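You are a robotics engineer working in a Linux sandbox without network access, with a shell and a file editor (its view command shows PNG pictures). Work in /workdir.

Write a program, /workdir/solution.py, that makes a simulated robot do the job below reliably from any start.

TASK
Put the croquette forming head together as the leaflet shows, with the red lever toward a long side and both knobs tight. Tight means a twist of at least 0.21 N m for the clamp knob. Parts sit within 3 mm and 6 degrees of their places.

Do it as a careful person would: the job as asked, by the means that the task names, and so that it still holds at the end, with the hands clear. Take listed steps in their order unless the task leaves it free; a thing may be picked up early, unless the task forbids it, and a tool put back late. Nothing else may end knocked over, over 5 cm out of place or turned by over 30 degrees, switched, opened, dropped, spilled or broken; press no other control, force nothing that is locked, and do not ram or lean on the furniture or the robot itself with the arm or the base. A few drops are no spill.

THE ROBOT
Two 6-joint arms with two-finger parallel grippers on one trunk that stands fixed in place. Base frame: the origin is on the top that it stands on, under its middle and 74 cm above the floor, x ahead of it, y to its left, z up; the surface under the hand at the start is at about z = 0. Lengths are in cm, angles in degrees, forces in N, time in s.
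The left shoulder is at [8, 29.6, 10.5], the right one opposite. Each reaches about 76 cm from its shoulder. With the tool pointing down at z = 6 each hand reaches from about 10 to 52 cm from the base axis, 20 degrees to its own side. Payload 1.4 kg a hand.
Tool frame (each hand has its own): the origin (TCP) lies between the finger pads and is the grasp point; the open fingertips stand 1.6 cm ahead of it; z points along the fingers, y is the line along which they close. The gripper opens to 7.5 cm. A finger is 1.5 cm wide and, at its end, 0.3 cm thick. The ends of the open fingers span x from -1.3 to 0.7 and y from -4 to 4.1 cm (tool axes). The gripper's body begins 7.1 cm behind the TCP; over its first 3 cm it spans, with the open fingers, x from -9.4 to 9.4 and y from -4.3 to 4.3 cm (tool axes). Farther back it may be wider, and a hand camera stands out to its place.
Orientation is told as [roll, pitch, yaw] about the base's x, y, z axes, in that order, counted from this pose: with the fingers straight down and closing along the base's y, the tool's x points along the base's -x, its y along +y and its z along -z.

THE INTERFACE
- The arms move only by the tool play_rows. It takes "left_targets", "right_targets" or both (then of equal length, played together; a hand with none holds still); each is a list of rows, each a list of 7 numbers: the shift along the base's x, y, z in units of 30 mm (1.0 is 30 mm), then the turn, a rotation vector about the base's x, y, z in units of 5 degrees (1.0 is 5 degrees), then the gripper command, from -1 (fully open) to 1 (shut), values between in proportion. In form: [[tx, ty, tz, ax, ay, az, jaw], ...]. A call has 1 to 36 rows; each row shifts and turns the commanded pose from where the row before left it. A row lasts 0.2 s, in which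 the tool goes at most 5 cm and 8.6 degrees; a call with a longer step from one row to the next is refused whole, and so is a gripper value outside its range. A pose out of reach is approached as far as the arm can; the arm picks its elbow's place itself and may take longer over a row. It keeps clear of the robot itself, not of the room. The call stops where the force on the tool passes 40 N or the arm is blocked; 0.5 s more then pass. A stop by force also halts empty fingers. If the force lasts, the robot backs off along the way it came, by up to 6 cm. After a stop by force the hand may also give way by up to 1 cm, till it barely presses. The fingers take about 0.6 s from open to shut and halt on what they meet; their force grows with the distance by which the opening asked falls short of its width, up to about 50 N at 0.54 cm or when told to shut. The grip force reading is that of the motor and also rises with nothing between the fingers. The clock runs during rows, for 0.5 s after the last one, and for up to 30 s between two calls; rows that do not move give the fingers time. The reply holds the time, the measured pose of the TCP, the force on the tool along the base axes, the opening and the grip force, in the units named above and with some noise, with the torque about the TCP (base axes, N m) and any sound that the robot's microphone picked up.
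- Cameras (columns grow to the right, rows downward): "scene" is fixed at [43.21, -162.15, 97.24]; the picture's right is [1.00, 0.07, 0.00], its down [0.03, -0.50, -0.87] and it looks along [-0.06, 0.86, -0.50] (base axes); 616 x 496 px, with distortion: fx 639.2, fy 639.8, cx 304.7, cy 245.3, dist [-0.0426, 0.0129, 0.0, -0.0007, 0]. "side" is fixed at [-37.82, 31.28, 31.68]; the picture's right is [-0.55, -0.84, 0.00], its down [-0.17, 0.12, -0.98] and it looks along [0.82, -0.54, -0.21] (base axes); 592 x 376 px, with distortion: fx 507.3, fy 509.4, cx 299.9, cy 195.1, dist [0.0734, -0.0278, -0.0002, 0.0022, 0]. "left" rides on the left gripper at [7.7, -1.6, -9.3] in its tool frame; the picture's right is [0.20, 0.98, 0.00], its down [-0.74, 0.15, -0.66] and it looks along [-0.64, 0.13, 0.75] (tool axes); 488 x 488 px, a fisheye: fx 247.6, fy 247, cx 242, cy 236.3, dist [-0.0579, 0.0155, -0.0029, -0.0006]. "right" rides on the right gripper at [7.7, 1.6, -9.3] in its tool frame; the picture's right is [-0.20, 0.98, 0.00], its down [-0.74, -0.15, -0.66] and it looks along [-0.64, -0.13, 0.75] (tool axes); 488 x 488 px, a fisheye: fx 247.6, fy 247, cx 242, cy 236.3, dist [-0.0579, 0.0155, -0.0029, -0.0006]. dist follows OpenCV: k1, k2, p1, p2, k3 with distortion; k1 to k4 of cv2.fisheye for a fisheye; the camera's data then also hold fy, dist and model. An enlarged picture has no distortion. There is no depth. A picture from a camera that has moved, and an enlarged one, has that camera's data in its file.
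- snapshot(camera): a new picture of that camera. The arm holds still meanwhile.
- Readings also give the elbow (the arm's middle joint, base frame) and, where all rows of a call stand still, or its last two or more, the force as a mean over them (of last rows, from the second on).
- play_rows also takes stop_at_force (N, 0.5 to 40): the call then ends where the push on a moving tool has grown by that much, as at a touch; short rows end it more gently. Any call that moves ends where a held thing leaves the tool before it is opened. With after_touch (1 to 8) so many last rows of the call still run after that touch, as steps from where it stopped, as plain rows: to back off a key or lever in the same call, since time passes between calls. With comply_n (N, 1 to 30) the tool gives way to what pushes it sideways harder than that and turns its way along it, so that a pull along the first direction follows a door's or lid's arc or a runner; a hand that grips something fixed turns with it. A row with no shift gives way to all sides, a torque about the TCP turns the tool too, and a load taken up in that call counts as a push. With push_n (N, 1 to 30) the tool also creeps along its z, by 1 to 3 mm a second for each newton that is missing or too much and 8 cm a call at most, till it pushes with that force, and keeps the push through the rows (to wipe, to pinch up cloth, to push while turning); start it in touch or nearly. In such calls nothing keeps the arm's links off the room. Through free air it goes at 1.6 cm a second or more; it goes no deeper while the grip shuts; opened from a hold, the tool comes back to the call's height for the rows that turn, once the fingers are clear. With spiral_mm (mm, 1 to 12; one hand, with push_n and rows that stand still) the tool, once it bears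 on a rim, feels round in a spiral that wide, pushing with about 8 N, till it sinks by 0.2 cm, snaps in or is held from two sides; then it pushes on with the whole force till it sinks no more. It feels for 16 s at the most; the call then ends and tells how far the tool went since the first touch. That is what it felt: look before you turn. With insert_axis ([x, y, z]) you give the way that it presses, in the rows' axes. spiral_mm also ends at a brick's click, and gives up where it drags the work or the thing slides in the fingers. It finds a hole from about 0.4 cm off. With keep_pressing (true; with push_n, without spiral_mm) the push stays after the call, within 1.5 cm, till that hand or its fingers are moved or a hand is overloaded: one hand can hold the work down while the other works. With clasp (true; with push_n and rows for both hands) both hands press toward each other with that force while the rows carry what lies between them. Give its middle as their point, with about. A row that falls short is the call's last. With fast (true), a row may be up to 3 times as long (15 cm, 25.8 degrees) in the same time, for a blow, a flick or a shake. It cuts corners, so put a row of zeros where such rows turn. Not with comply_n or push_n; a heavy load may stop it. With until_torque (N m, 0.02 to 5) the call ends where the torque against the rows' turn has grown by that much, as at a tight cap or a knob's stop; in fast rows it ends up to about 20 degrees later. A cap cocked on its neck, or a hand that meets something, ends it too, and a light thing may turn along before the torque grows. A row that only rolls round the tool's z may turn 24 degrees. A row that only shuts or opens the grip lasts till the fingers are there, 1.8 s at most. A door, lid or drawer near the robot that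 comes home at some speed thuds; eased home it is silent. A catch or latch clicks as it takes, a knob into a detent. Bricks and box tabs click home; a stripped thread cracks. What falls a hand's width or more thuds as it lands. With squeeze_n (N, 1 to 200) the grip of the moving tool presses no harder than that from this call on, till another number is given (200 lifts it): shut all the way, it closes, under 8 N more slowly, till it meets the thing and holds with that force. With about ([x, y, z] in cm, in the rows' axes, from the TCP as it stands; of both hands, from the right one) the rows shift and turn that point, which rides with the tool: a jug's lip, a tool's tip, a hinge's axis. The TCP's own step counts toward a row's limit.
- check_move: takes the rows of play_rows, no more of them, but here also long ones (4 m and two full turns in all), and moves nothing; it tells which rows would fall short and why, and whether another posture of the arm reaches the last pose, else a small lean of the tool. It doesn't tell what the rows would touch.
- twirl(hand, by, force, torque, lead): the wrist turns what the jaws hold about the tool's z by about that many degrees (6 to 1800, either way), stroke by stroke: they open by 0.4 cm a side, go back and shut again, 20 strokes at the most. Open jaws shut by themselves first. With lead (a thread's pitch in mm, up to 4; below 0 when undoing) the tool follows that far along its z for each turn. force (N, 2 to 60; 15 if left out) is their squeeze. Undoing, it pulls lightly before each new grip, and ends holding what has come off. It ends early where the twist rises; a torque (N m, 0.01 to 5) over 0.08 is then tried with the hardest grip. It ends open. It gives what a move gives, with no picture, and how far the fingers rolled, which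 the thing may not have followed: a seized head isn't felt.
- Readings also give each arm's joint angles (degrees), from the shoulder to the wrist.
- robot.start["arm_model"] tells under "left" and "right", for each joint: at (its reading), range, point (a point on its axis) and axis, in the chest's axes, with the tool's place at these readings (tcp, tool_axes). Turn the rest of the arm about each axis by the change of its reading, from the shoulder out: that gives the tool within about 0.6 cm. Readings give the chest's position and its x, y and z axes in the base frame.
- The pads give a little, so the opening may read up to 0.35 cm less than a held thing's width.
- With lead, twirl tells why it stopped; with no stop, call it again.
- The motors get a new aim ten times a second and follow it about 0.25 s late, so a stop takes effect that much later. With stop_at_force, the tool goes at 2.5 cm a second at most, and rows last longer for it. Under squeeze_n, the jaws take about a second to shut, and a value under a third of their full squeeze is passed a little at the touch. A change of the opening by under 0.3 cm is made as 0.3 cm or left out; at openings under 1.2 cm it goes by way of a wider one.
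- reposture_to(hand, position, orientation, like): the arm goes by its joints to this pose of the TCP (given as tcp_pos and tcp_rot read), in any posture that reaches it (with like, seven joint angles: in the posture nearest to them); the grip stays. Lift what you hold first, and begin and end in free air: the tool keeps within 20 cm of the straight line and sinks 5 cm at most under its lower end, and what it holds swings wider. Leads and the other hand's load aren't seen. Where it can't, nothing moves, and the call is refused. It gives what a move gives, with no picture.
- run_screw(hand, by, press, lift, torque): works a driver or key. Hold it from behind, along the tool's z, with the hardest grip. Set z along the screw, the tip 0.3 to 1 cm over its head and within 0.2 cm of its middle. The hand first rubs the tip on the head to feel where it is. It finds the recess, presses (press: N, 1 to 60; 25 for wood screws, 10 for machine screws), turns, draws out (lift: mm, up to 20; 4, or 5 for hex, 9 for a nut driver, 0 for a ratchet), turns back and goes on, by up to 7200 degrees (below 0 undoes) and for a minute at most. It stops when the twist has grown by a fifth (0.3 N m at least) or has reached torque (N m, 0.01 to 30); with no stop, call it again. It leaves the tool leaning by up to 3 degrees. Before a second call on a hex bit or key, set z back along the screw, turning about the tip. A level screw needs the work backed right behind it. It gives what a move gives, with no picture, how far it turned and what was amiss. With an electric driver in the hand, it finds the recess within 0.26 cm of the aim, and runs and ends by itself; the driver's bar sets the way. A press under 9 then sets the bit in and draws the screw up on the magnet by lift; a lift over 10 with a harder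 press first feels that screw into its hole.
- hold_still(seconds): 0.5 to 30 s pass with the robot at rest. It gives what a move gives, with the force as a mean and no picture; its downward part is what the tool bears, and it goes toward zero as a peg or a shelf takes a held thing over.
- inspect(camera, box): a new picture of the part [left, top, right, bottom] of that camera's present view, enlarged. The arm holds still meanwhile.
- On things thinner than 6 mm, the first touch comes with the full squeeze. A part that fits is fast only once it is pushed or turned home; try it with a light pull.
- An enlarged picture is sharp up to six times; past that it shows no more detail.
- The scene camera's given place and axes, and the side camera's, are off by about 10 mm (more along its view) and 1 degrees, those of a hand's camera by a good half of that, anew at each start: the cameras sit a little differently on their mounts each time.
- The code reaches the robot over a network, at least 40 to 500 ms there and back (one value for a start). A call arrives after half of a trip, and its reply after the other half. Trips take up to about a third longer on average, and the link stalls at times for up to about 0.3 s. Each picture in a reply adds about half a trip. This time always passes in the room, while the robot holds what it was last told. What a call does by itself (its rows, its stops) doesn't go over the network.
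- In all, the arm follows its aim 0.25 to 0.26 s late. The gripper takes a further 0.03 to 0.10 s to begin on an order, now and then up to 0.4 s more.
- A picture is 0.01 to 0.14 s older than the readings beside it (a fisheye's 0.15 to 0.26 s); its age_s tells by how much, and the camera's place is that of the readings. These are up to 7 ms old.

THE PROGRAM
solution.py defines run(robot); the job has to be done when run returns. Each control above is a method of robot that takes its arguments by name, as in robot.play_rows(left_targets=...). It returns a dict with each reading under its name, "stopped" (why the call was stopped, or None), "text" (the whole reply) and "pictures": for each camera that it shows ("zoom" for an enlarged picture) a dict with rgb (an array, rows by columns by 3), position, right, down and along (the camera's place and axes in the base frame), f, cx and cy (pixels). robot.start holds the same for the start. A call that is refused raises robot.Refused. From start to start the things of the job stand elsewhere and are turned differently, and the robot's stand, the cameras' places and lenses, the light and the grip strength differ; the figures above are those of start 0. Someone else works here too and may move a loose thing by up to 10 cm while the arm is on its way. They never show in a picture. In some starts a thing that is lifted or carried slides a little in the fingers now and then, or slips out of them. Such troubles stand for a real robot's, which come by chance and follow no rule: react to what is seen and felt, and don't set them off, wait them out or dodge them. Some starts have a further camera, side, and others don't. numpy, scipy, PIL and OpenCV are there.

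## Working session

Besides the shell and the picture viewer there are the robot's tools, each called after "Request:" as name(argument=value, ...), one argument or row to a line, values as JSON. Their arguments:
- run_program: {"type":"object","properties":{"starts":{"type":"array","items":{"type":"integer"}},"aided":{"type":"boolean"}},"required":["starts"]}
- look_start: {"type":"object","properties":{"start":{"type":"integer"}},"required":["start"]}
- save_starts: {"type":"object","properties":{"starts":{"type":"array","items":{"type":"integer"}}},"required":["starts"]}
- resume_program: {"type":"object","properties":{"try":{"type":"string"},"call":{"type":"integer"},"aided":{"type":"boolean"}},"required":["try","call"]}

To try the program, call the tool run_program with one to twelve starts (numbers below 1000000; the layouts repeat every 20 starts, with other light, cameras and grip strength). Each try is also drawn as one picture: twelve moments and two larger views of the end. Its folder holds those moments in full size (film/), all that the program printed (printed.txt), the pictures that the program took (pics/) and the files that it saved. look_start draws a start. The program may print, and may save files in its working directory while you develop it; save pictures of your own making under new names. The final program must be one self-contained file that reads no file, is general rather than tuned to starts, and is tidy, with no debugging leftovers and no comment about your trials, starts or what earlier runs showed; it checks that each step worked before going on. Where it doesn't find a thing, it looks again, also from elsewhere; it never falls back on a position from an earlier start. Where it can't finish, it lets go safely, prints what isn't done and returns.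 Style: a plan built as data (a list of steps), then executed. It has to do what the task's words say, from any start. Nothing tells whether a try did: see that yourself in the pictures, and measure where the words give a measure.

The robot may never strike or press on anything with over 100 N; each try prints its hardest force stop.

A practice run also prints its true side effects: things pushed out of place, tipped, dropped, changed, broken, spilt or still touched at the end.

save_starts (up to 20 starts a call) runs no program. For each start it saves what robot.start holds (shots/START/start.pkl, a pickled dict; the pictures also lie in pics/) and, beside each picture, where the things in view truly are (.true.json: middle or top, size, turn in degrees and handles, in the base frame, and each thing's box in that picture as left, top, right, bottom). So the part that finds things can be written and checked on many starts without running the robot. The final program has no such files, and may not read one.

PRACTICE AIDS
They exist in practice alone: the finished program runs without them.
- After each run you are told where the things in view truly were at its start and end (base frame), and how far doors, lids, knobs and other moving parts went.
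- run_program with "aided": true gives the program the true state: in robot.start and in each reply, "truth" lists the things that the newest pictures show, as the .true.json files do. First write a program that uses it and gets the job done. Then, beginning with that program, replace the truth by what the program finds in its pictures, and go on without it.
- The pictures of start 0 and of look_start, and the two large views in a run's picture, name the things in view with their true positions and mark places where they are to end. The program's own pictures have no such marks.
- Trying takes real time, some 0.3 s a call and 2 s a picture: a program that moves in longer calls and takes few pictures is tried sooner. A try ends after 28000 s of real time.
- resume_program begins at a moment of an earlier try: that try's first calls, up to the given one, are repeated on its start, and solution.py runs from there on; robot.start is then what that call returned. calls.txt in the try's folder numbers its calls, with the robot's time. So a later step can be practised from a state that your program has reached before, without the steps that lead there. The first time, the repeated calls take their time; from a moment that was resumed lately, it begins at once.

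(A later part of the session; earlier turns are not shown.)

Request:
run_program(
  starts=[112,113,114,115,116,117,118,119,120,121,122,123],
)

```text
start 112: the program ran to its end; ended at 1472 s after 674 calls; force stops 0; side effects: none; picture: runs/038_start112/film.png
truly, at the start (base frame, cm): forming head plate middle [41.8, -20.0, 3.6], turned -45.0 degrees; iris jaw middle [30.3, 1.9, 1.5], turned 44.0 degrees; iris jaw middle [25.0, -12.2, 1.5], turned 91.0 degrees; iris jaw middle [20.7, -19.0, 1.5], turned -142.0 degrees; iris jaw middle [41.1, -3.2, 1.5], turned -35.0 degrees; iris jaw middle [15.1, -6.9, 1.5], turned 177.0 degrees; iris jaw middle [17.7, 7.3, 1.5], turned -16.0 degrees; drive ring middle [52.1, -36.0, 1.7], turned 119.0 degrees; bridge plate middle [23.9, -34.6, 0.5], turned 64.0 degrees; dough nozzle middle [64.4, -15.8, 1.7], turned -82.0 degrees; filling tube middle [7.3, -4.1, 2.2], turned 38.0 degrees; spacer sleeve middle [34.1, -38.3, 1.6], turned -156.0 degrees; spacer sleeve middle [27.3, -42.8, 1.6], turned -140.0 degrees; clamp knob middle [47.3, -7.9, 0.9], turned 46.0 degrees; clamp knob middle [56.4, -14.1, 0.9], turned -155.0 degrees; forming head leaflet middle [48.5, 13.3, 13.3], turned -48.0 degrees
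truly, at the end (base frame, cm): forming head plate middle [41.7, -20.0, 3.6], turned -45.0 degrees; iris jaw middle [44.5, -21.5, 3.1], turned -45.0 degrees; iris jaw middle [41.6, -16.9, 3.1], turned 75.0 degrees; iris jaw middle [39.1, -21.7, 3.1], turned -165.0 degrees; iris jaw middle [44.4, -18.3, 3.1], turned 16.0 degrees; iris jaw middle [39.0, -18.5, 3.1], turned 136.0 degrees; iris jaw middle [41.8, -23.1, 3.1], turned -104.0 degrees; drive ring middle [43.2, -18.4, 4.7], turned 136.0 degrees; bridge plate middle [41.7, -20.0, 5.3], turned -45.0 degrees; dough nozzle middle [41.7, -20.0, 6.6], turned -87.0 degrees; filling tube middle [41.7, -20.0, 7.5], turned 123.0 degrees; spacer sleeve middle [36.2, -14.5, 3.2], turned -121.0 degrees; spacer sleeve middle [47.3, -25.4, 3.2], turned -108.0 degrees; clamp knob middle [36.2, -14.5, 6.7], turned 4.0 degrees; clamp knob middle [47.3, -25.4, 6.7], turned 167.0 degrees
jaw 3 on its pin: something has been moved
The forming head is put together.

start 113: the program ran to its end; ended at 1434 s after 666 calls; force stops 0; side effects: none; picture: runs/038_start113/film.png
truly, at the start (base frame, cm): forming head plate middle [39.8, -14.0, 3.6], turned -48.0 degrees; iris jaw middle [14.8, 3.9, 1.5], turned -151.0 degrees; iris jaw middle [9.0, -7.9, 1.5], turned 54.0 degrees; iris jaw middle [26.7, -1.3, 1.5], turned 72.0 degrees; iris jaw middle [35.9, 4.7, 1.5], turned -52.0 degrees; iris jaw middle [52.0, -6.6, 1.5], turned 122.0 degrees; iris jaw middle [29.1, 15.9, 1.5], turned -75.0 degrees; drive ring middle [58.9, -20.5, 1.7], turned -40.0 degrees; bridge plate middle [25.4, -30.2, 0.5], turned -26.0 degrees; dough nozzle middle [47.4, -32.9, 1.7], turned -33.0 degrees; filling tube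 middle [15.6, 15.8, 2.2], turned 165.0 degrees; spacer sleeve middle [31.6, -45.4, 1.6], turned -66.0 degrees; spacer sleeve middle [53.1, -30.3, 1.6], turned 110.0 degrees; clamp knob middle [49.3, 0.3, 0.9], turned 43.0 degrees; clamp knob middle [43.8, 2.6, 0.9], turned 112.0 degrees; forming head leaflet middle [54.3, 16.5, 13.3], turned -45.0 degrees
truly, at the end (base frame, cm): forming head plate middle [39.7, -14.0, 3.6], turned -48.0 degrees; iris jaw middle [37.1, -12.4, 3.1], turned 133.0 degrees; iris jaw middle [42.4, -12.5, 3.1], turned 12.0 degrees; iris jaw middle [42.4, -15.6, 3.1], turned -48.0 degrees; iris jaw middle [39.6, -17.2, 3.1], turned -106.0 degrees; iris jaw middle [39.8, -10.9, 3.1], turned 72.0 degrees; iris jaw middle [37.0, -15.6, 3.1], turned -167.0 degrees; drive ring middle [38.2, -15.5, 4.7], turned -48.0 degrees; bridge plate middle [39.8, -14.1, 5.3], turned -48.0 degrees; dough nozzle middle [39.8, -14.0, 6.6], turned 0.0 degrees; filling tube middle [39.7, -14.0, 7.5], turned 112.0 degrees; spacer sleeve middle [45.0, -19.8, 3.2], turned -24.0 degrees; spacer sleeve middle [34.5, -8.2, 3.2], turned 140.0 degrees; clamp knob middle [34.5, -8.3, 6.7], turned 19.0 degrees; clamp knob middle [45.0, -19.8, 6.7], turned 64.0 degrees
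drive ring over the pegs: the arm stopped (stopped in row 5 (right hand): the held thing left the tool; the commanded pose is now the measured one)
drive ring over the pegs: the arm stopped (stopped in row 14 (right hand): the held thing left the tool; the commanded pose is now the measured one)
The forming head is put together.

start 114: the program ran to its end; ended at 1482 s after 646 calls; force stops 0; side effects: none; picture: runs/038_start114/film.png
truly, at the start (base frame, cm): forming head plate middle [40.7, -14.0, 3.6], turned -48.0 degrees; iris jaw middle [10.0, -7.3, 1.5], turned -150.0 degrees; iris jaw middle [40.8, 7.5, 1.5], turned -17.0 degrees; iris jaw middle [16.2, -23.0, 1.5], turned -10.0 degrees; iris jaw middle [31.3, 10.6, 1.5], turned 46.0 degrees; iris jaw middle [28.4, -3.4, 1.5], turned 170.0 degrees; iris jaw middle [14.1, 2.3, 1.5], turned 153.0 degrees; drive ring middle [57.7, -22.8, 1.7], turned 142.0 degrees; bridge plate middle [27.5, -36.1, 0.5], turned -20.0 degrees; dough nozzle middle [61.8, -8.7, 1.7], turned -143.0 degrees; filling tube middle [28.0, 17.8, 2.2], turned 114.0 degrees; spacer sleeve middle [44.0, -29.1, 1.6], turned 2.0 degrees; spacer sleeve middle [26.1, -15.8, 1.6], turned 151.0 degrees; clamp knob middle [47.9, -0.3, 0.9], turned 114.0 degrees; clamp knob middle [52.5, -5.3, 0.9], turned 30.0 degrees; forming head leaflet middle [53.0, 18.2, 13.3], turned -45.0 degrees
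truly, at the end (base frame, cm): forming head plate middle [40.7, -14.0, 3.6], turned -48.0 degrees; iris jaw middle [40.8, -10.9, 3.1], turned 72.0 degrees; iris jaw middle [43.4, -12.5, 3.1], turned 13.0 degrees; iris jaw middle [40.6, -17.1, 3.1], turned -107.0 degrees; iris jaw middle [43.3, -15.7, 3.1], turned -48.0 degrees; iris jaw middle [38.0, -12.4, 3.1], turned 133.0 degrees; iris jaw middle [37.9, -15.4, 3.1], turned -168.0 degrees; drive ring middle [42.2, -12.6, 4.7], turned 132.0 degrees; bridge plate middle [40.6, -14.0, 5.3], turned -48.0 degrees; dough nozzle middle [40.7, -14.0, 6.6], turned -148.0 degrees; filling tube middle [40.7, -14.0, 7.5], turned 75.0 degrees; spacer sleeve middle [35.5, -8.2, 3.2], turned 33.0 degrees; spacer sleeve middle [46.0, -19.8, 3.2], turned 122.0 degrees; clamp knob middle [45.9, -19.8, 6.7], turned 67.0 degrees; clamp knob middle [35.4, -8.2, 6.7], turned 22.0 degrees
The forming head is put together.

start 115: the program ran to its end; ended at 1585 s after 670 calls; force stops 0; side effects: none; picture: runs/038_start115/film.png
truly, at the start (base frame, cm): forming head plate middle [43.6, -24.4, 3.6], turned -40.0 degrees; iris jaw middle [26.4, -42.5, 1.5], turned -179.0 degrees; iris jaw middle [14.4, -2.0, 1.5], turned 19.0 degrees; iris jaw middle [25.8, -23.5, 1.5], turned -139.0 degrees; iris jaw middle [14.1, -25.0, 1.5], turned 54.0 degrees; iris jaw middle [39.2, -3.4, 1.5], turned -169.0 degrees; iris jaw middle [28.7, -15.1, 1.5], turned -148.0 degrees; drive ring middle [58.3, -35.4, 1.7], turned 135.0 degrees; bridge plate middle [36.6, -34.2, 0.5], turned -45.0 degrees; dough nozzle middle [47.3, -9.8, 1.7], turned -25.0 degrees; filling tube middle [25.2, -8.4, 2.2], turned -133.0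 degrees; spacer sleeve middle [53.9, -20.7, 1.6], turned -21.0 degrees; spacer sleeve middle [68.1, -38.1, 1.6], turned -116.0 degrees; clamp knob middle [50.5, -15.8, 0.9], turned -22.0 degrees; clamp knob middle [45.1, -44.8, 0.9], turned -153.0 degrees; forming head leaflet middle [54.0, 8.1, 13.3], turned -44.0 degrees
truly, at the end (base frame, cm): forming head plate middle [43.5, -24.4, 3.6], turned -40.0 degrees; iris jaw middle [46.4, -25.7, 3.1], turned -39.0 degrees; iris jaw middle [43.8, -27.6, 3.1], turned -100.0 degrees; iris jaw middle [41.0, -26.3, 3.1], turned -160.0 degrees; iris jaw middle [43.2, -21.3, 3.1], turned 79.0 degrees; iris jaw middle [46.0, -22.6, 3.1], turned 20.0 degrees; iris jaw middle [40.7, -23.2, 3.1], turned 139.0 degrees; drive ring middle [44.8, -22.8, 4.7], turned 139.0 degrees; bridge plate middle [43.5, -24.4, 5.3], turned -40.0 degrees; dough nozzle middle [43.5, -24.4, 6.6], turned -45.0 degrees; filling tube middle [43.5, -24.4, 7.5], turned -173.0 degrees; spacer sleeve middle [49.5, -29.5, 3.2], turned -32.0 degrees; spacer sleeve middle [37.6, -19.4, 3.2], turned -93.0 degrees; clamp knob middle [37.6, -19.4, 6.7], turned -65.0 degrees; clamp knob middle [49.5, -29.5, 6.7], turned -158.0 degrees
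The forming head is put together.

start 116: the program ran to its end; ended at 1624 s after 643 calls; force stops 0; side effects: none; picture: runs/038_start116/film.png
truly, at the start (base frame, cm): forming head plate middle [40.2, -13.9, 3.6], turned -56.0 degrees; iris jaw middle [22.9, 20.8, 1.5], turned 160.0 degrees; iris jaw middle [12.4, -4.1, 1.5], turned -13.0 degrees; iris jaw middle [20.3, 0.6, 1.5], turned 136.0 degrees; iris jaw middle [9.5, 4.8, 1.5], turned -46.0 degrees; iris jaw middle [36.4, 9.6, 1.5], turned -3.0 degrees; iris jaw middle [23.3, 9.3, 1.5], turned -138.0 degrees; drive ring middle [55.1, -26.9, 1.7], turned 138.0 degrees; bridge plate middle [34.9, -37.1, 0.5], turned -17.0 degrees; dough nozzle middle [60.7, -10.2, 1.7], turned -95.0 degrees; filling tube middle [47.8, 2.1, 2.2], turned 97.0 degrees; spacer sleeve middle [24.5, -18.5, 1.6], turned 46.0 degrees; spacer sleeve middle [65.2, -5.5, 1.6], turned 10.0 degrees; clamp knob middle [19.1, -9.3, 0.9], turned 110.0 degrees; clamp knob middle [19.2, -23.5, 0.9], turned 50.0 degrees; forming head leaflet middle [50.6, 20.1, 13.3], turned -46.0 degrees
truly, at the end (base frame, cm): forming head plate middle [40.2, -13.9, 3.6], turned -56.0 degrees; iris jaw middle [40.7, -10.8, 3.1], turned 65.0 degrees; iris jaw middle [39.7, -17.0, 3.1], turned -116.0 degrees; iris jaw middle [37.8, -11.9, 3.1], turned 124.0 degrees; iris jaw middle [43.1, -12.8, 3.1], turned 4.0 degrees; iris jaw middle [42.6, -15.9, 3.1], turned -56.0 degrees; iris jaw middle [37.3, -15.0, 3.1], turned -176.0 degrees; drive ring middle [42.0, -12.7, 4.7], turned 124.0 degrees; bridge plate middle [40.2, -13.9, 5.3], turned -56.0 degrees; dough nozzle middle [40.1, -13.8, 6.6], turned -96.0 degrees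; filling tube middle [40.1, -13.8, 7.5], turned 84.0 degrees; spacer sleeve middle [44.6, -20.3, 3.2], turned 20.0 degrees; spacer sleeve middle [35.8, -7.4, 3.2], turned 20.0 degrees; clamp knob middle [44.6, -20.3, 6.7], turned 38.0 degrees; clamp knob middle [35.8, -7.4, 6.7], turned 72.0 degrees
The forming head is put together.

start 117: the program ran to its end; ended at 1532 s after 659 calls; force stops 0; side effects: none; picture: runs/038_start117/film.png
truly, at the start (base frame, cm): forming head plate middle [42.2, -23.0, 3.6], turned -51.0 degrees; iris jaw middle [29.9, -47.2, 1.5], turned 11.0 degrees; iris jaw middle [17.6, -34.4, 1.5], turned -22.0 degrees; iris jaw middle [12.2, -17.5, 1.5], turned -114.0 degrees; iris jaw middle [24.0, -7.5, 1.5], turned -85.0 degrees; iris jaw middle [36.9, -2.1, 1.5], turned -29.0 degrees; iris jaw middle [29.1, 4.2, 1.5], turned 78.0 degrees; drive ring middle [63.2, -28.0, 1.7], turned -45.0 degrees; bridge plate middle [31.0, -29.5, 0.5], turned -48.0 degrees; dough nozzle middle [49.0, -8.9, 1.7], turned -138.0 degrees; filling tube middle [42.7, -7.0, 2.2], turned 33.0 degrees; spacer sleeve middle [39.9, -42.5, 1.6], turned 108.0 degrees; spacer sleeve middle [31.8, -39.7, 1.6], turned 43.0 degrees; clamp knob middle [20.3, 7.1, 0.9], turned -58.0 degrees; clamp knob middle [58.2, -15.1, 0.9], turned 44.0 degrees; forming head leaflet middle [53.7, 9.8, 13.3], turned -45.0 degrees
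truly, at the end (base frame, cm): forming head plate middle [42.1, -23.0, 3.6], turned -51.0 degrees; iris jaw middle [39.5, -21.2, 3.1], turned 129.0 degrees; iris jaw middle [42.3, -19.9, 3.1], turned 69.0 degrees; iris jaw middle [44.9, -21.6, 3.1], turned 10.0 degrees; iris jaw middle [39.2, -24.4, 3.1], turned -170.0 degrees; iris jaw middle [41.8, -26.1, 3.1], turned -110.0 degrees; iris jaw middle [44.6, -24.8, 3.1], turned -50.0 degrees; drive ring middle [43.6, -21.6, 4.7], turned 129.0 degrees; bridge plate middle [42.1, -23.0, 5.3], turned -51.0 degrees; dough nozzle middle [42.1, -23.0, 6.6], turned -156.0 degrees; filling tube middle [42.1, -23.0, 7.5], turned 12.0 degrees; spacer sleeve middle [37.2, -16.9, 3.2], turned 156.0 degrees; spacer sleeve middle [47.1, -29.0, 3.2], turned 66.0 degrees; clamp knob middle [47.0, -29.0, 6.7], turned -161.0 degrees; clamp knob middle [37.2, -16.9, 6.7], turned 35.0 degrees
drive ring over the pegs: the arm stopped (stopped in row 9 (right hand): the held thing left the tool; the commanded pose is now the measured one)
The forming head is put together.

start 118: the program ran to its end; ended at 2305 s after 890 calls; force stops 0; side effects: none; picture: runs/038_start118/film.png
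truly, at the start (base frame, cm): forming head plate middle [39.4, -22.4, 3.6], turned -45.0 degrees; iris jaw middle [20.9, -36.0, 1.5], turned 29.0 degrees; iris jaw middle [35.3, -4.3, 1.5], turned 69.0 degrees; iris jaw middle [10.8, -18.4, 1.5], turned -8.0 degrees; iris jaw middle [23.1, -10.7, 1.5], turned -110.0 degrees; iris jaw middle [11.0, -3.3, 1.5], turned 38.0 degrees; iris jaw middle [30.1, 7.5, 1.5], turned 103.0 degrees; drive ring middle [57.7, -32.3, 1.7], turned -134.0 degrees; bridge plate middle [29.4, -29.1, 0.5], turned -44.0 degrees; dough nozzle middle [62.2, -22.7, 1.7], turned 141.0 degrees; filling tube middle [68.7, -18.5, 2.2], turned -7.0 degrees; spacer sleeve middle [45.8, -33.6, 1.6], turned -23.0 degrees; spacer sleeve middle [49.5, -41.5, 1.6], turned 76.0 degrees; clamp knob middle [46.2, -2.4, 0.9], turned -40.0 degrees; clamp knob middle [51.0, -18.9, 0.9], turned -24.0 degrees; forming head leaflet middle [53.8, 9.8, 13.3], turned -45.0 degrees
truly, at the end (base frame, cm): forming head plate middle [39.4, -22.5, 3.6], turned -45.0 degrees; iris jaw middle [36.6, -21.0, 3.1], turned 135.0 degrees; iris jaw middle [42.2, -24.0, 3.1], turned -45.0 degrees; iris jaw middle [42.0, -20.8, 3.1], turned 15.0 degrees; iris jaw middle [36.7, -24.1, 3.1], turned -165.0 degrees; iris jaw middle [39.5, -25.6, 3.1], turned -106.0 degrees; iris jaw middle [39.3, -19.4, 3.1], turned 76.0 degrees; drive ring middle [40.9, -21.0, 4.7], turned 136.0 degrees; bridge plate middle [39.3, -22.5, 5.3], turned -45.0 degrees; dough nozzle middle [39.4, -22.5, 6.6], turned 140.0 degrees; filling tube middle [39.4, -22.6, 7.5], turned -18.0 degrees; spacer sleeve middle [33.9, -16.9, 3.2], turned -14.0 degrees; spacer sleeve middle [44.9, -28.0,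 3.2], turned 92.0 degrees; clamp knob middle [33.8, -17.0, 6.7], turned -76.0 degrees; clamp knob middle [44.9, -27.9, 6.7], turned -59.0 degrees
nozzle in the bridge: the arm stopped (stopped in row 6 (right hand): the held thing left the tool; the commanded pose is now the measured one)
filling tube in the nozzle: the arm stopped (stopped in row 14 (right hand): the held thing left the tool; the commanded pose is now the measured one)
The forming head is put together.

start 119: the program ran to its end; ended at 1635 s after 646 calls; force stops 0; side effects: none; picture: runs/038_start119/film.png
truly, at the start (base frame, cm): forming head plate middle [39.6, -13.5, 3.6], turned -49.0 degrees; iris jaw middle [22.5, -27.3, 1.5], turned -159.0 degrees; iris jaw middle [43.6, 5.2, 1.5], turned 81.0 degrees; iris jaw middle [13.6, -6.3, 1.5], turned -161.0 degrees; iris jaw middle [31.6, 0.6, 1.5], turned 40.0 degrees; iris jaw middle [18.4, 8.6, 1.5], turned 82.0 degrees; iris jaw middle [27.5, 18.1, 1.5], turned 153.0 degrees; drive ring middle [55.3, -25.9, 1.7], turned 134.0 degrees; bridge plate middle [29.7, -33.3, 0.5], turned -131.0 degrees; dough nozzle middle [61.2, -9.1, 1.7], turned -47.0 degrees; filling tube middle [31.0, -20.8, 2.2], turned -77.0 degrees; spacer sleeve middle [39.6, -41.1, 1.6], turned -10.0 degrees; spacer sleeve middle [51.6, -8.5, 1.6], turned -145.0 degrees; clamp knob middle [54.3, -13.0, 0.9], turned -106.0 degrees; clamp knob middle [30.9, -42.7, 0.9], turned -171.0 degrees; forming head leaflet middle [51.6, 19.5, 13.3], turned -45.0 degrees
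truly, at the end (base frame, cm): forming head plate middle [39.6, -13.5, 3.6], turned -49.0 degrees; iris jaw middle [36.8, -15.0, 3.1], turned -169.0 degrees; iris jaw middle [42.3, -12.1, 3.1], turned 11.0 degrees; iris jaw middle [36.9, -11.8, 3.1], turned 131.0 degrees; iris jaw middle [39.4, -16.7, 3.1], turned -109.0 degrees; iris jaw middle [42.2, -15.2, 3.1], turned -49.0 degrees; iris jaw middle [39.7, -10.4, 3.1], turned 71.0 degrees; drive ring middle [41.2, -12.1, 4.7], turned 131.0 degrees; bridge plate middle [39.5, -13.5, 5.3], turned 131.0 degrees; dough nozzle middle [39.6, -13.5, 6.6], turned -45.0 degrees; filling tube middle [39.6, -13.6, 7.5], turned -67.0 degrees; spacer sleeve middle [44.7, -19.4, 3.2], turned 35.0 degrees; spacer sleeve middle [34.5, -7.6, 3.2], turned -134.0 degrees; clamp knob middle [34.5, -7.6, 6.7], turned -102.0 degrees; clamp knob middle [44.7, -19.4, 6.7], turned -157.0 degrees
jaw 1 on its pin: something has been moved
The forming head is put together.

start 120: the program ran to its end; ended at 1834 s after 695 calls; force stops 0; side effects: none; picture: runs/038_start120/film.png
truly, at the start (base frame, cm): forming head plate middle [46.4, -19.6, 3.6], turned -47.0 degrees; iris jaw middle [26.9, -16.0, 1.5], turned -10.0 degrees; iris jaw middle [22.2, 13.5, 1.5], turned -157.0 degrees; iris jaw middle [34.5, -26.8, 1.5], turned -51.0 degrees; iris jaw middle [19.4, -24.0, 1.5], turned -50.0 degrees; iris jaw middle [37.2, -5.9, 1.5], turned -114.0 degrees; iris jaw middle [17.6, 3.3, 1.5], turned 127.0 degrees; drive ring middle [55.5, -37.0, 1.7], turned 128.0 degrees; bridge plate middle [28.1, -36.5, 0.5], turned -54.0 degrees; dough nozzle middle [63.2, -17.0, 1.7], turned -35.0 degrees; filling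 tube middle [65.5, -22.4, 2.2], turned -57.0 degrees; spacer sleeve middle [50.6, -8.5, 1.6], turned -139.0 degrees; spacer sleeve middle [44.9, -33.3, 1.6], turned 29.0 degrees; clamp knob middle [38.4, 5.9, 0.9], turned 59.0 degrees; clamp knob middle [26.8, 1.6, 0.9], turned 175.0 degrees; forming head leaflet middle [56.6, 11.5, 13.3], turned -44.0 degrees
truly, at the end (base frame, cm): forming head plate middle [46.4, -19.7, 3.6], turned -47.0 degrees; iris jaw middle [49.0, -21.3, 3.1], turned -46.0 degrees; iris jaw middle [46.4, -16.6, 3.1], turned 73.0 degrees; iris jaw middle [46.3, -22.8, 3.1], turned -106.0 degrees; iris jaw middle [49.0, -18.2, 3.1], turned 14.0 degrees; iris jaw middle [43.6, -21.3, 3.1], turned -167.0 degrees; iris jaw middle [43.6, -18.1, 3.1], turned 134.0 degrees; drive ring middle [47.8, -18.3, 4.7], turned 133.0 degrees; bridge plate middle [46.3, -19.7, 5.3], turned -47.0 degrees; dough nozzle middle [46.4, -19.7, 6.6], turned 12.0 degrees; filling tube middle [46.3, -19.7, 7.5], turned -88.0 degrees; spacer sleeve middle [41.0, -14.0, 3.2], turned -129.0 degrees; spacer sleeve middle [51.8, -25.3, 3.2], turned 46.0 degrees; clamp knob middle [41.0, -14.0, 6.7], turned 9.0 degrees; clamp knob middle [51.7, -25.3, 6.7], turned 107.0 degrees
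first sleeve on its stud: the sleeve is not where it was
The forming head is put together.

start 121: the program ran to its end; ended at 1480 s after 657 calls; force stops 0; side effects: none; picture: runs/038_start121/film.png
truly, at the start (base frame, cm): forming head plate middle [42.2, -20.5, 3.6], turned -44.0 degrees; iris jaw middle [7.5, -11.6, 1.5], turned 111.0 degrees; iris jaw middle [13.0, -1.9, 1.5], turned 78.0 degrees; iris jaw middle [27.2, 0.6, 1.5], turned 85.0 degrees; iris jaw middle [14.2, -23.8, 1.5], turned 109.0 degrees; iris jaw middle [39.3, -1.2, 1.5], turned -12.0 degrees; iris jaw middle [32.4, 7.3, 1.5], turned -135.0 degrees; drive ring middle [56.6, -32.1, 1.7], turned 131.0 degrees; bridge plate middle [35.1, -42.4, 0.5], turned -44.0 degrees; dough nozzle middle [66.1, -18.2, 1.7], turned -145.0 degrees; filling tube middle [21.9, -22.2, 2.2], turned -55.0 degrees; spacer sleeve middle [49.0, -9.3, 1.6], turned 158.0 degrees; spacer sleeve middle [33.4, -27.0, 1.6], turned 145.0 degrees; clamp knob middle [23.8, -7.9, 0.9], turned -16.0 degrees; clamp knob middle [41.5, -37.3, 0.9], turned -32.0 degrees; forming head leaflet middle [53.6, 9.8, 13.3], turned -45.0 degrees
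truly, at the end (base frame, cm): forming head plate middle [42.2, -20.5, 3.6], turned -44.0 degrees; iris jaw middle [44.8, -18.8, 3.1], turned 16.0 degrees; iris jaw middle [44.9, -22.0, 3.1], turned -43.0 degrees; iris jaw middle [39.4, -19.1, 3.1], turned 135.0 degrees; iris jaw middle [42.0, -17.3, 3.1], turned 75.0 degrees; iris jaw middle [42.2, -23.6, 3.1], turned -103.0 degrees; iris jaw middle [39.5, -22.2, 3.1], turned -165.0 degrees; drive ring middle [43.5, -19.0, 4.7], turned 135.0 degrees; bridge plate middle [42.2, -20.5, 5.3], turned -44.0 degrees; dough nozzle middle [42.2, -20.5, 6.6], turned -137.0 degrees; filling tube middle [42.3, -20.5, 7.5], turned -49.0 degrees; spacer sleeve middle [36.6, -15.0, 3.2], turned 134.0 degrees; spacer sleeve middle [47.8, -25.9, 3.2], turned 147.0 degrees; clamp knob middle [47.8, -25.9, 6.7], turned -85.0 degrees; clamp knob middle [36.6, -15.0, 6.7], turned -17.0 degrees
jaw 1 on its pin: something has been moved
The forming head is put together.

start 122: the program ran to its end; ended at 1481 s after 667 calls; force stops 0; side effects: none; picture: runs/038_start122/film.png
truly, at the start (base frame, cm): forming head plate middle [38.0, -13.6, 3.6], turned -56.0 degrees; iris jaw middle [19.2, -8.4, 1.5], turned 74.0 degrees; iris jaw middle [24.2, 13.9, 1.5], turned 123.0 degrees; iris jaw middle [20.2, 6.0, 1.5], turned -125.0 degrees; iris jaw middle [12.4, -17.8, 1.5], turned -93.0 degrees; iris jaw middle [34.7, 8.2, 1.5], turned -38.0 degrees; iris jaw middle [27.7, -0.3, 1.5], turned 39.0 degrees; drive ring middle [59.6, -24.7, 1.7], turned 125.0 degrees; bridge plate middle [22.7, -25.8, 0.5], turned 49.0 degrees; dough nozzle middle [66.9, -10.6, 1.7], turned 17.0 degrees; filling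 tube middle [31.8, -27.3, 2.2], turned -80.0 degrees; spacer sleeve middle [40.1, -39.0, 1.6], turned -29.0 degrees; spacer sleeve middle [47.5, -40.7, 1.6], turned -107.0 degrees; clamp knob middle [42.1, 2.6, 0.9], turned -163.0 degrees; clamp knob middle [49.3, -1.3, 0.9], turned 59.0 degrees; forming head leaflet middle [53.9, 15.5, 13.3], turned -46.0 degrees
truly, at the end (base frame, cm): forming head plate middle [37.9, -13.6, 3.6], turned -56.0 degrees; iris jaw middle [40.3, -15.7, 3.1], turned -55.0 degrees; iris jaw middle [38.4, -10.6, 3.1], turned 65.0 degrees; iris jaw middle [35.5, -11.7, 3.1], turned 123.0 degrees; iris jaw middle [35.0, -14.8, 3.1], turned -176.0 degrees; iris jaw middle [40.8, -12.6, 3.1], turned 5.0 degrees; iris jaw middle [37.4, -16.8, 3.1], turned -115.0 degrees; drive ring middle [39.6, -12.5, 4.7], turned 124.0 degrees; bridge plate middle [37.9, -13.7, 5.3], turned -56.0 degrees; dough nozzle middle [37.9, -13.8, 6.6], turned 23.0 degrees; filling tube middle [37.9, -13.8, 7.5], turned -55.0 degrees; spacer sleeve middle [42.4, -20.1, 3.2], turned 5.0 degrees; spacer sleeve middle [33.6, -7.2, 3.2], turned -54.0 degrees; clamp knob middle [42.3, -20.1, 6.7], turned 136.0 degrees; clamp knob middle [33.6, -7.2, 6.7], turned 39.0 degrees
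jaw 3 on its pin: something has been moved
The forming head is put together.

start 123: the program ran to its end; ended at 1535 s after 672 calls; force stops 0; side effects: none; picture: runs/038_start123/film.png
truly, at the start (base frame, cm): forming head plate middle [46.1, -14.4, 3.6], turned -117.0 degrees; iris jaw middle [41.5, 8.2, 1.5], turned -30.0 degrees; iris jaw middle [30.3, -9.6, 1.5], turned 81.0 degrees; iris jaw middle [16.9, 11.4, 1.5], turned -27.0 degrees; iris jaw middle [17.4, -2.9, 1.5], turned -142.0 degrees; iris jaw middle [34.1, 2.5, 1.5], turned 74.0 degrees; iris jaw middle [28.4, 10.5, 1.5], turned -120.0 degrees; drive ring middle [54.6, -32.4, 1.7], turned -35.0 degrees; bridge plate middle [26.0, -34.9, 0.5], turned -56.0 degrees; dough nozzle middle [43.8, -41.7, 1.7], turned 77.0 degrees; filling tube middle [15.2, -10.5, 2.2], turned 80.0 degrees; spacer sleeve middle [51.6, -0.4, 1.6], turned -73.0 degrees; spacer sleeve middle [32.0, -26.6, 1.6], turned -62.0 degrees; clamp knob middle [32.1, 16.1, 0.9], turned 51.0 degrees; clamp knob middle [60.8, -18.4, 0.9], turned 67.0 degrees; forming head leaflet middle [53.7, 16.9, 13.3], turned -45.0 degrees
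truly, at the end (base frame, cm): forming head plate middle [46.1, -14.4, 3.6], turned -118.0 degrees; iris jaw middle [48.4, -16.5, 3.1], turned -57.0 degrees; iris jaw middle [43.0, -15.3, 3.1], turned -178.0 degrees; iris jaw middle [45.4, -17.5, 3.1], turned -117.0 degrees; iris jaw middle [43.6, -12.3, 3.1], turned 122.0 degrees; iris jaw middle [46.6, -11.3, 3.1], turned 62.0 degrees; iris jaw middle [49.0, -13.3, 3.1], turned 3.0 degrees; drive ring middle [47.8, -15.4, 4.7], turned 62.0 degrees; bridge plate middle [46.0, -14.4, 5.3], turned 62.0 degrees; dough nozzle middle [46.0, -14.4, 6.6], turned 118.0 degrees; filling tube middle [46.0, -14.5, 7.5], turned 37.0 degrees; spacer sleeve middle [49.7, -7.5, 3.2], turned -75.0 degrees; spacer sleeve middle [42.5, -21.2, 3.2], turned -58.0 degrees; clamp knob middle [42.4, -21.3, 6.7], turned -22.0 degrees; clamp knob middle [49.7, -7.4, 6.7], turned 43.0 degrees
The forming head is put together.
```

```bash
cd /workdir && ls runs/038_start113 runs/038_start113/film | head -50; cat runs/038_start113/printed.txt; tail -5 runs/038_start113/calls.txt | cut -c1-300; ls tools; cat src/plan.py
```

```text
runs/038_start113:
calls.txt
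film
film.png
pics
printed.txt
solution.py

runs/038_start113/film:
00_0s.png
01_37s.png
02_99s.png
03_174s.png
04_251s.png
05_353s.png
06_489s.png
07_674s.png
08_929s.png
09_1087s.png
10_1274s.png
11_1434s.png
drive ring over the pegs: the arm stopped (stopped in row 5 (right hand): the held thing left the tool; the commanded pose is now the measured one)
drive ring over the pegs: the arm stopped (stopped in row 14 (right hand): the held thing left the tool; the commanded pose is now the measured one)
The forming head is put together.
662 1426.4 s play_rows
663 1428.2 s play_rows
664 1428.3 s inspect
665 1430.0 s play_rows
666 1433.5 s play_rows
cal005.pkl
dev.py
ed.py
fits005.pkl
mont.py
names.py
ov.py
par1.pkl
params.py
plot.py
rect.py
res1.pkl
res18.pkl
res3.pkl
t1.py
t10.py
t11.py
t12.py
t13.py
t14.py
t15.py
t16.py
t17.py
t18.py
t19.py
t2.py
t20.py
t21.py
t22.py
t23.py
t24.py
t25.py
t26.py
t27.py
t28.py
t29.py
t3.py
t30.py
t31.py
t32.py
t33.py
t34.py
t35.py
t36.py
t37.py
t38.py
t39.py
t4.py
t40.py
t41.py
t5.py
t6.py
t7.py
t8.py
t9.py
tl.sh


# ---------------------------------------------------------------- the plan

# seats: where the part may end (plate frame); onto: the parts that guide it; depth: how far it goes down on them;
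# bias: how far to one side it starts, to keep off its neighbours; ease: how much sooner its way down ends, so that it
# is not pressed onto parts that it could drag along.
Fitting = namedtuple("Fitting", "name kind seats onto depth bias ease", defaults=[(0, 0, 0), 0.0])
Screwing = namedtuple("Screwing", "name seat")
JAW_BIASES = [(0, 0, 0)] + [(0.03, 0.06, 0)] * 4 + [(0.07, 0.015, 0)]
JAW_LEVEL = PLATE_TOP + JAW_TOP
BRIDGE_LEVEL = PLATE_TOP + SLEEVE_TOP
KNOB_LEVEL = BRIDGE_LEVEL + BRIDGE_TOP
THREAD_LEVEL = KNOB_LEVEL + 0.78
NOZZLE_LEVEL = KNOB_LEVEL - SPIGOT
STUDS = (("first", -STUD_X), ("second", STUD_X))
PLAN = [
    *(Fitting(f"jaw {k + 1} on its pin", "jaw", [flat(0, 0, 60 * k, PLATE_TOP)], "plate", JAW_TOP, bias)
      for k, bias in enumerate(JAW_BIASES)),
    Fitting("drive ring over the pegs", "ring", [flat(0, 0, yaw, JAW_LEVEL) for yaw in (0, 180)], "jaw", 1.6,
            ease=0.4),
    *(Fitting(f"{which} sleeve on its stud", "sleeve", [flat(x, 0, 0, PLATE_TOP)], "plate", STUD_TOP - PLATE_TOP)
      for which, x in STUDS),
    Fitting("bridge on the studs", "bridge", [flat(0, 0, 0, BRIDGE_LEVEL)], "plate", STUD_TOP - BRIDGE_LEVEL),
    *(step for which, x in STUDS for step in (
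        Fitting(f"{which} knob on its stud", "knob", [flat(x, 0, 0, THREAD_LEVEL)], "plate", STUD_TOP - THREAD_LEVEL),
        Screwing(f"{which} knob screwed tight", flat(x, 0, 0, KNOB_LEVEL)))),
    Fitting("nozzle in the bridge", "nozzle", [flat(0, 0, 0, NOZZLE_LEVEL)], "bridge", SPIGOT),
    Fitting("filling tube in the nozzle", "tube", [flat(0, 0, 0, NOZZLE_LEVEL + NOZZLE_TOP - SHANK)], "nozzle", SHANK),
]
```

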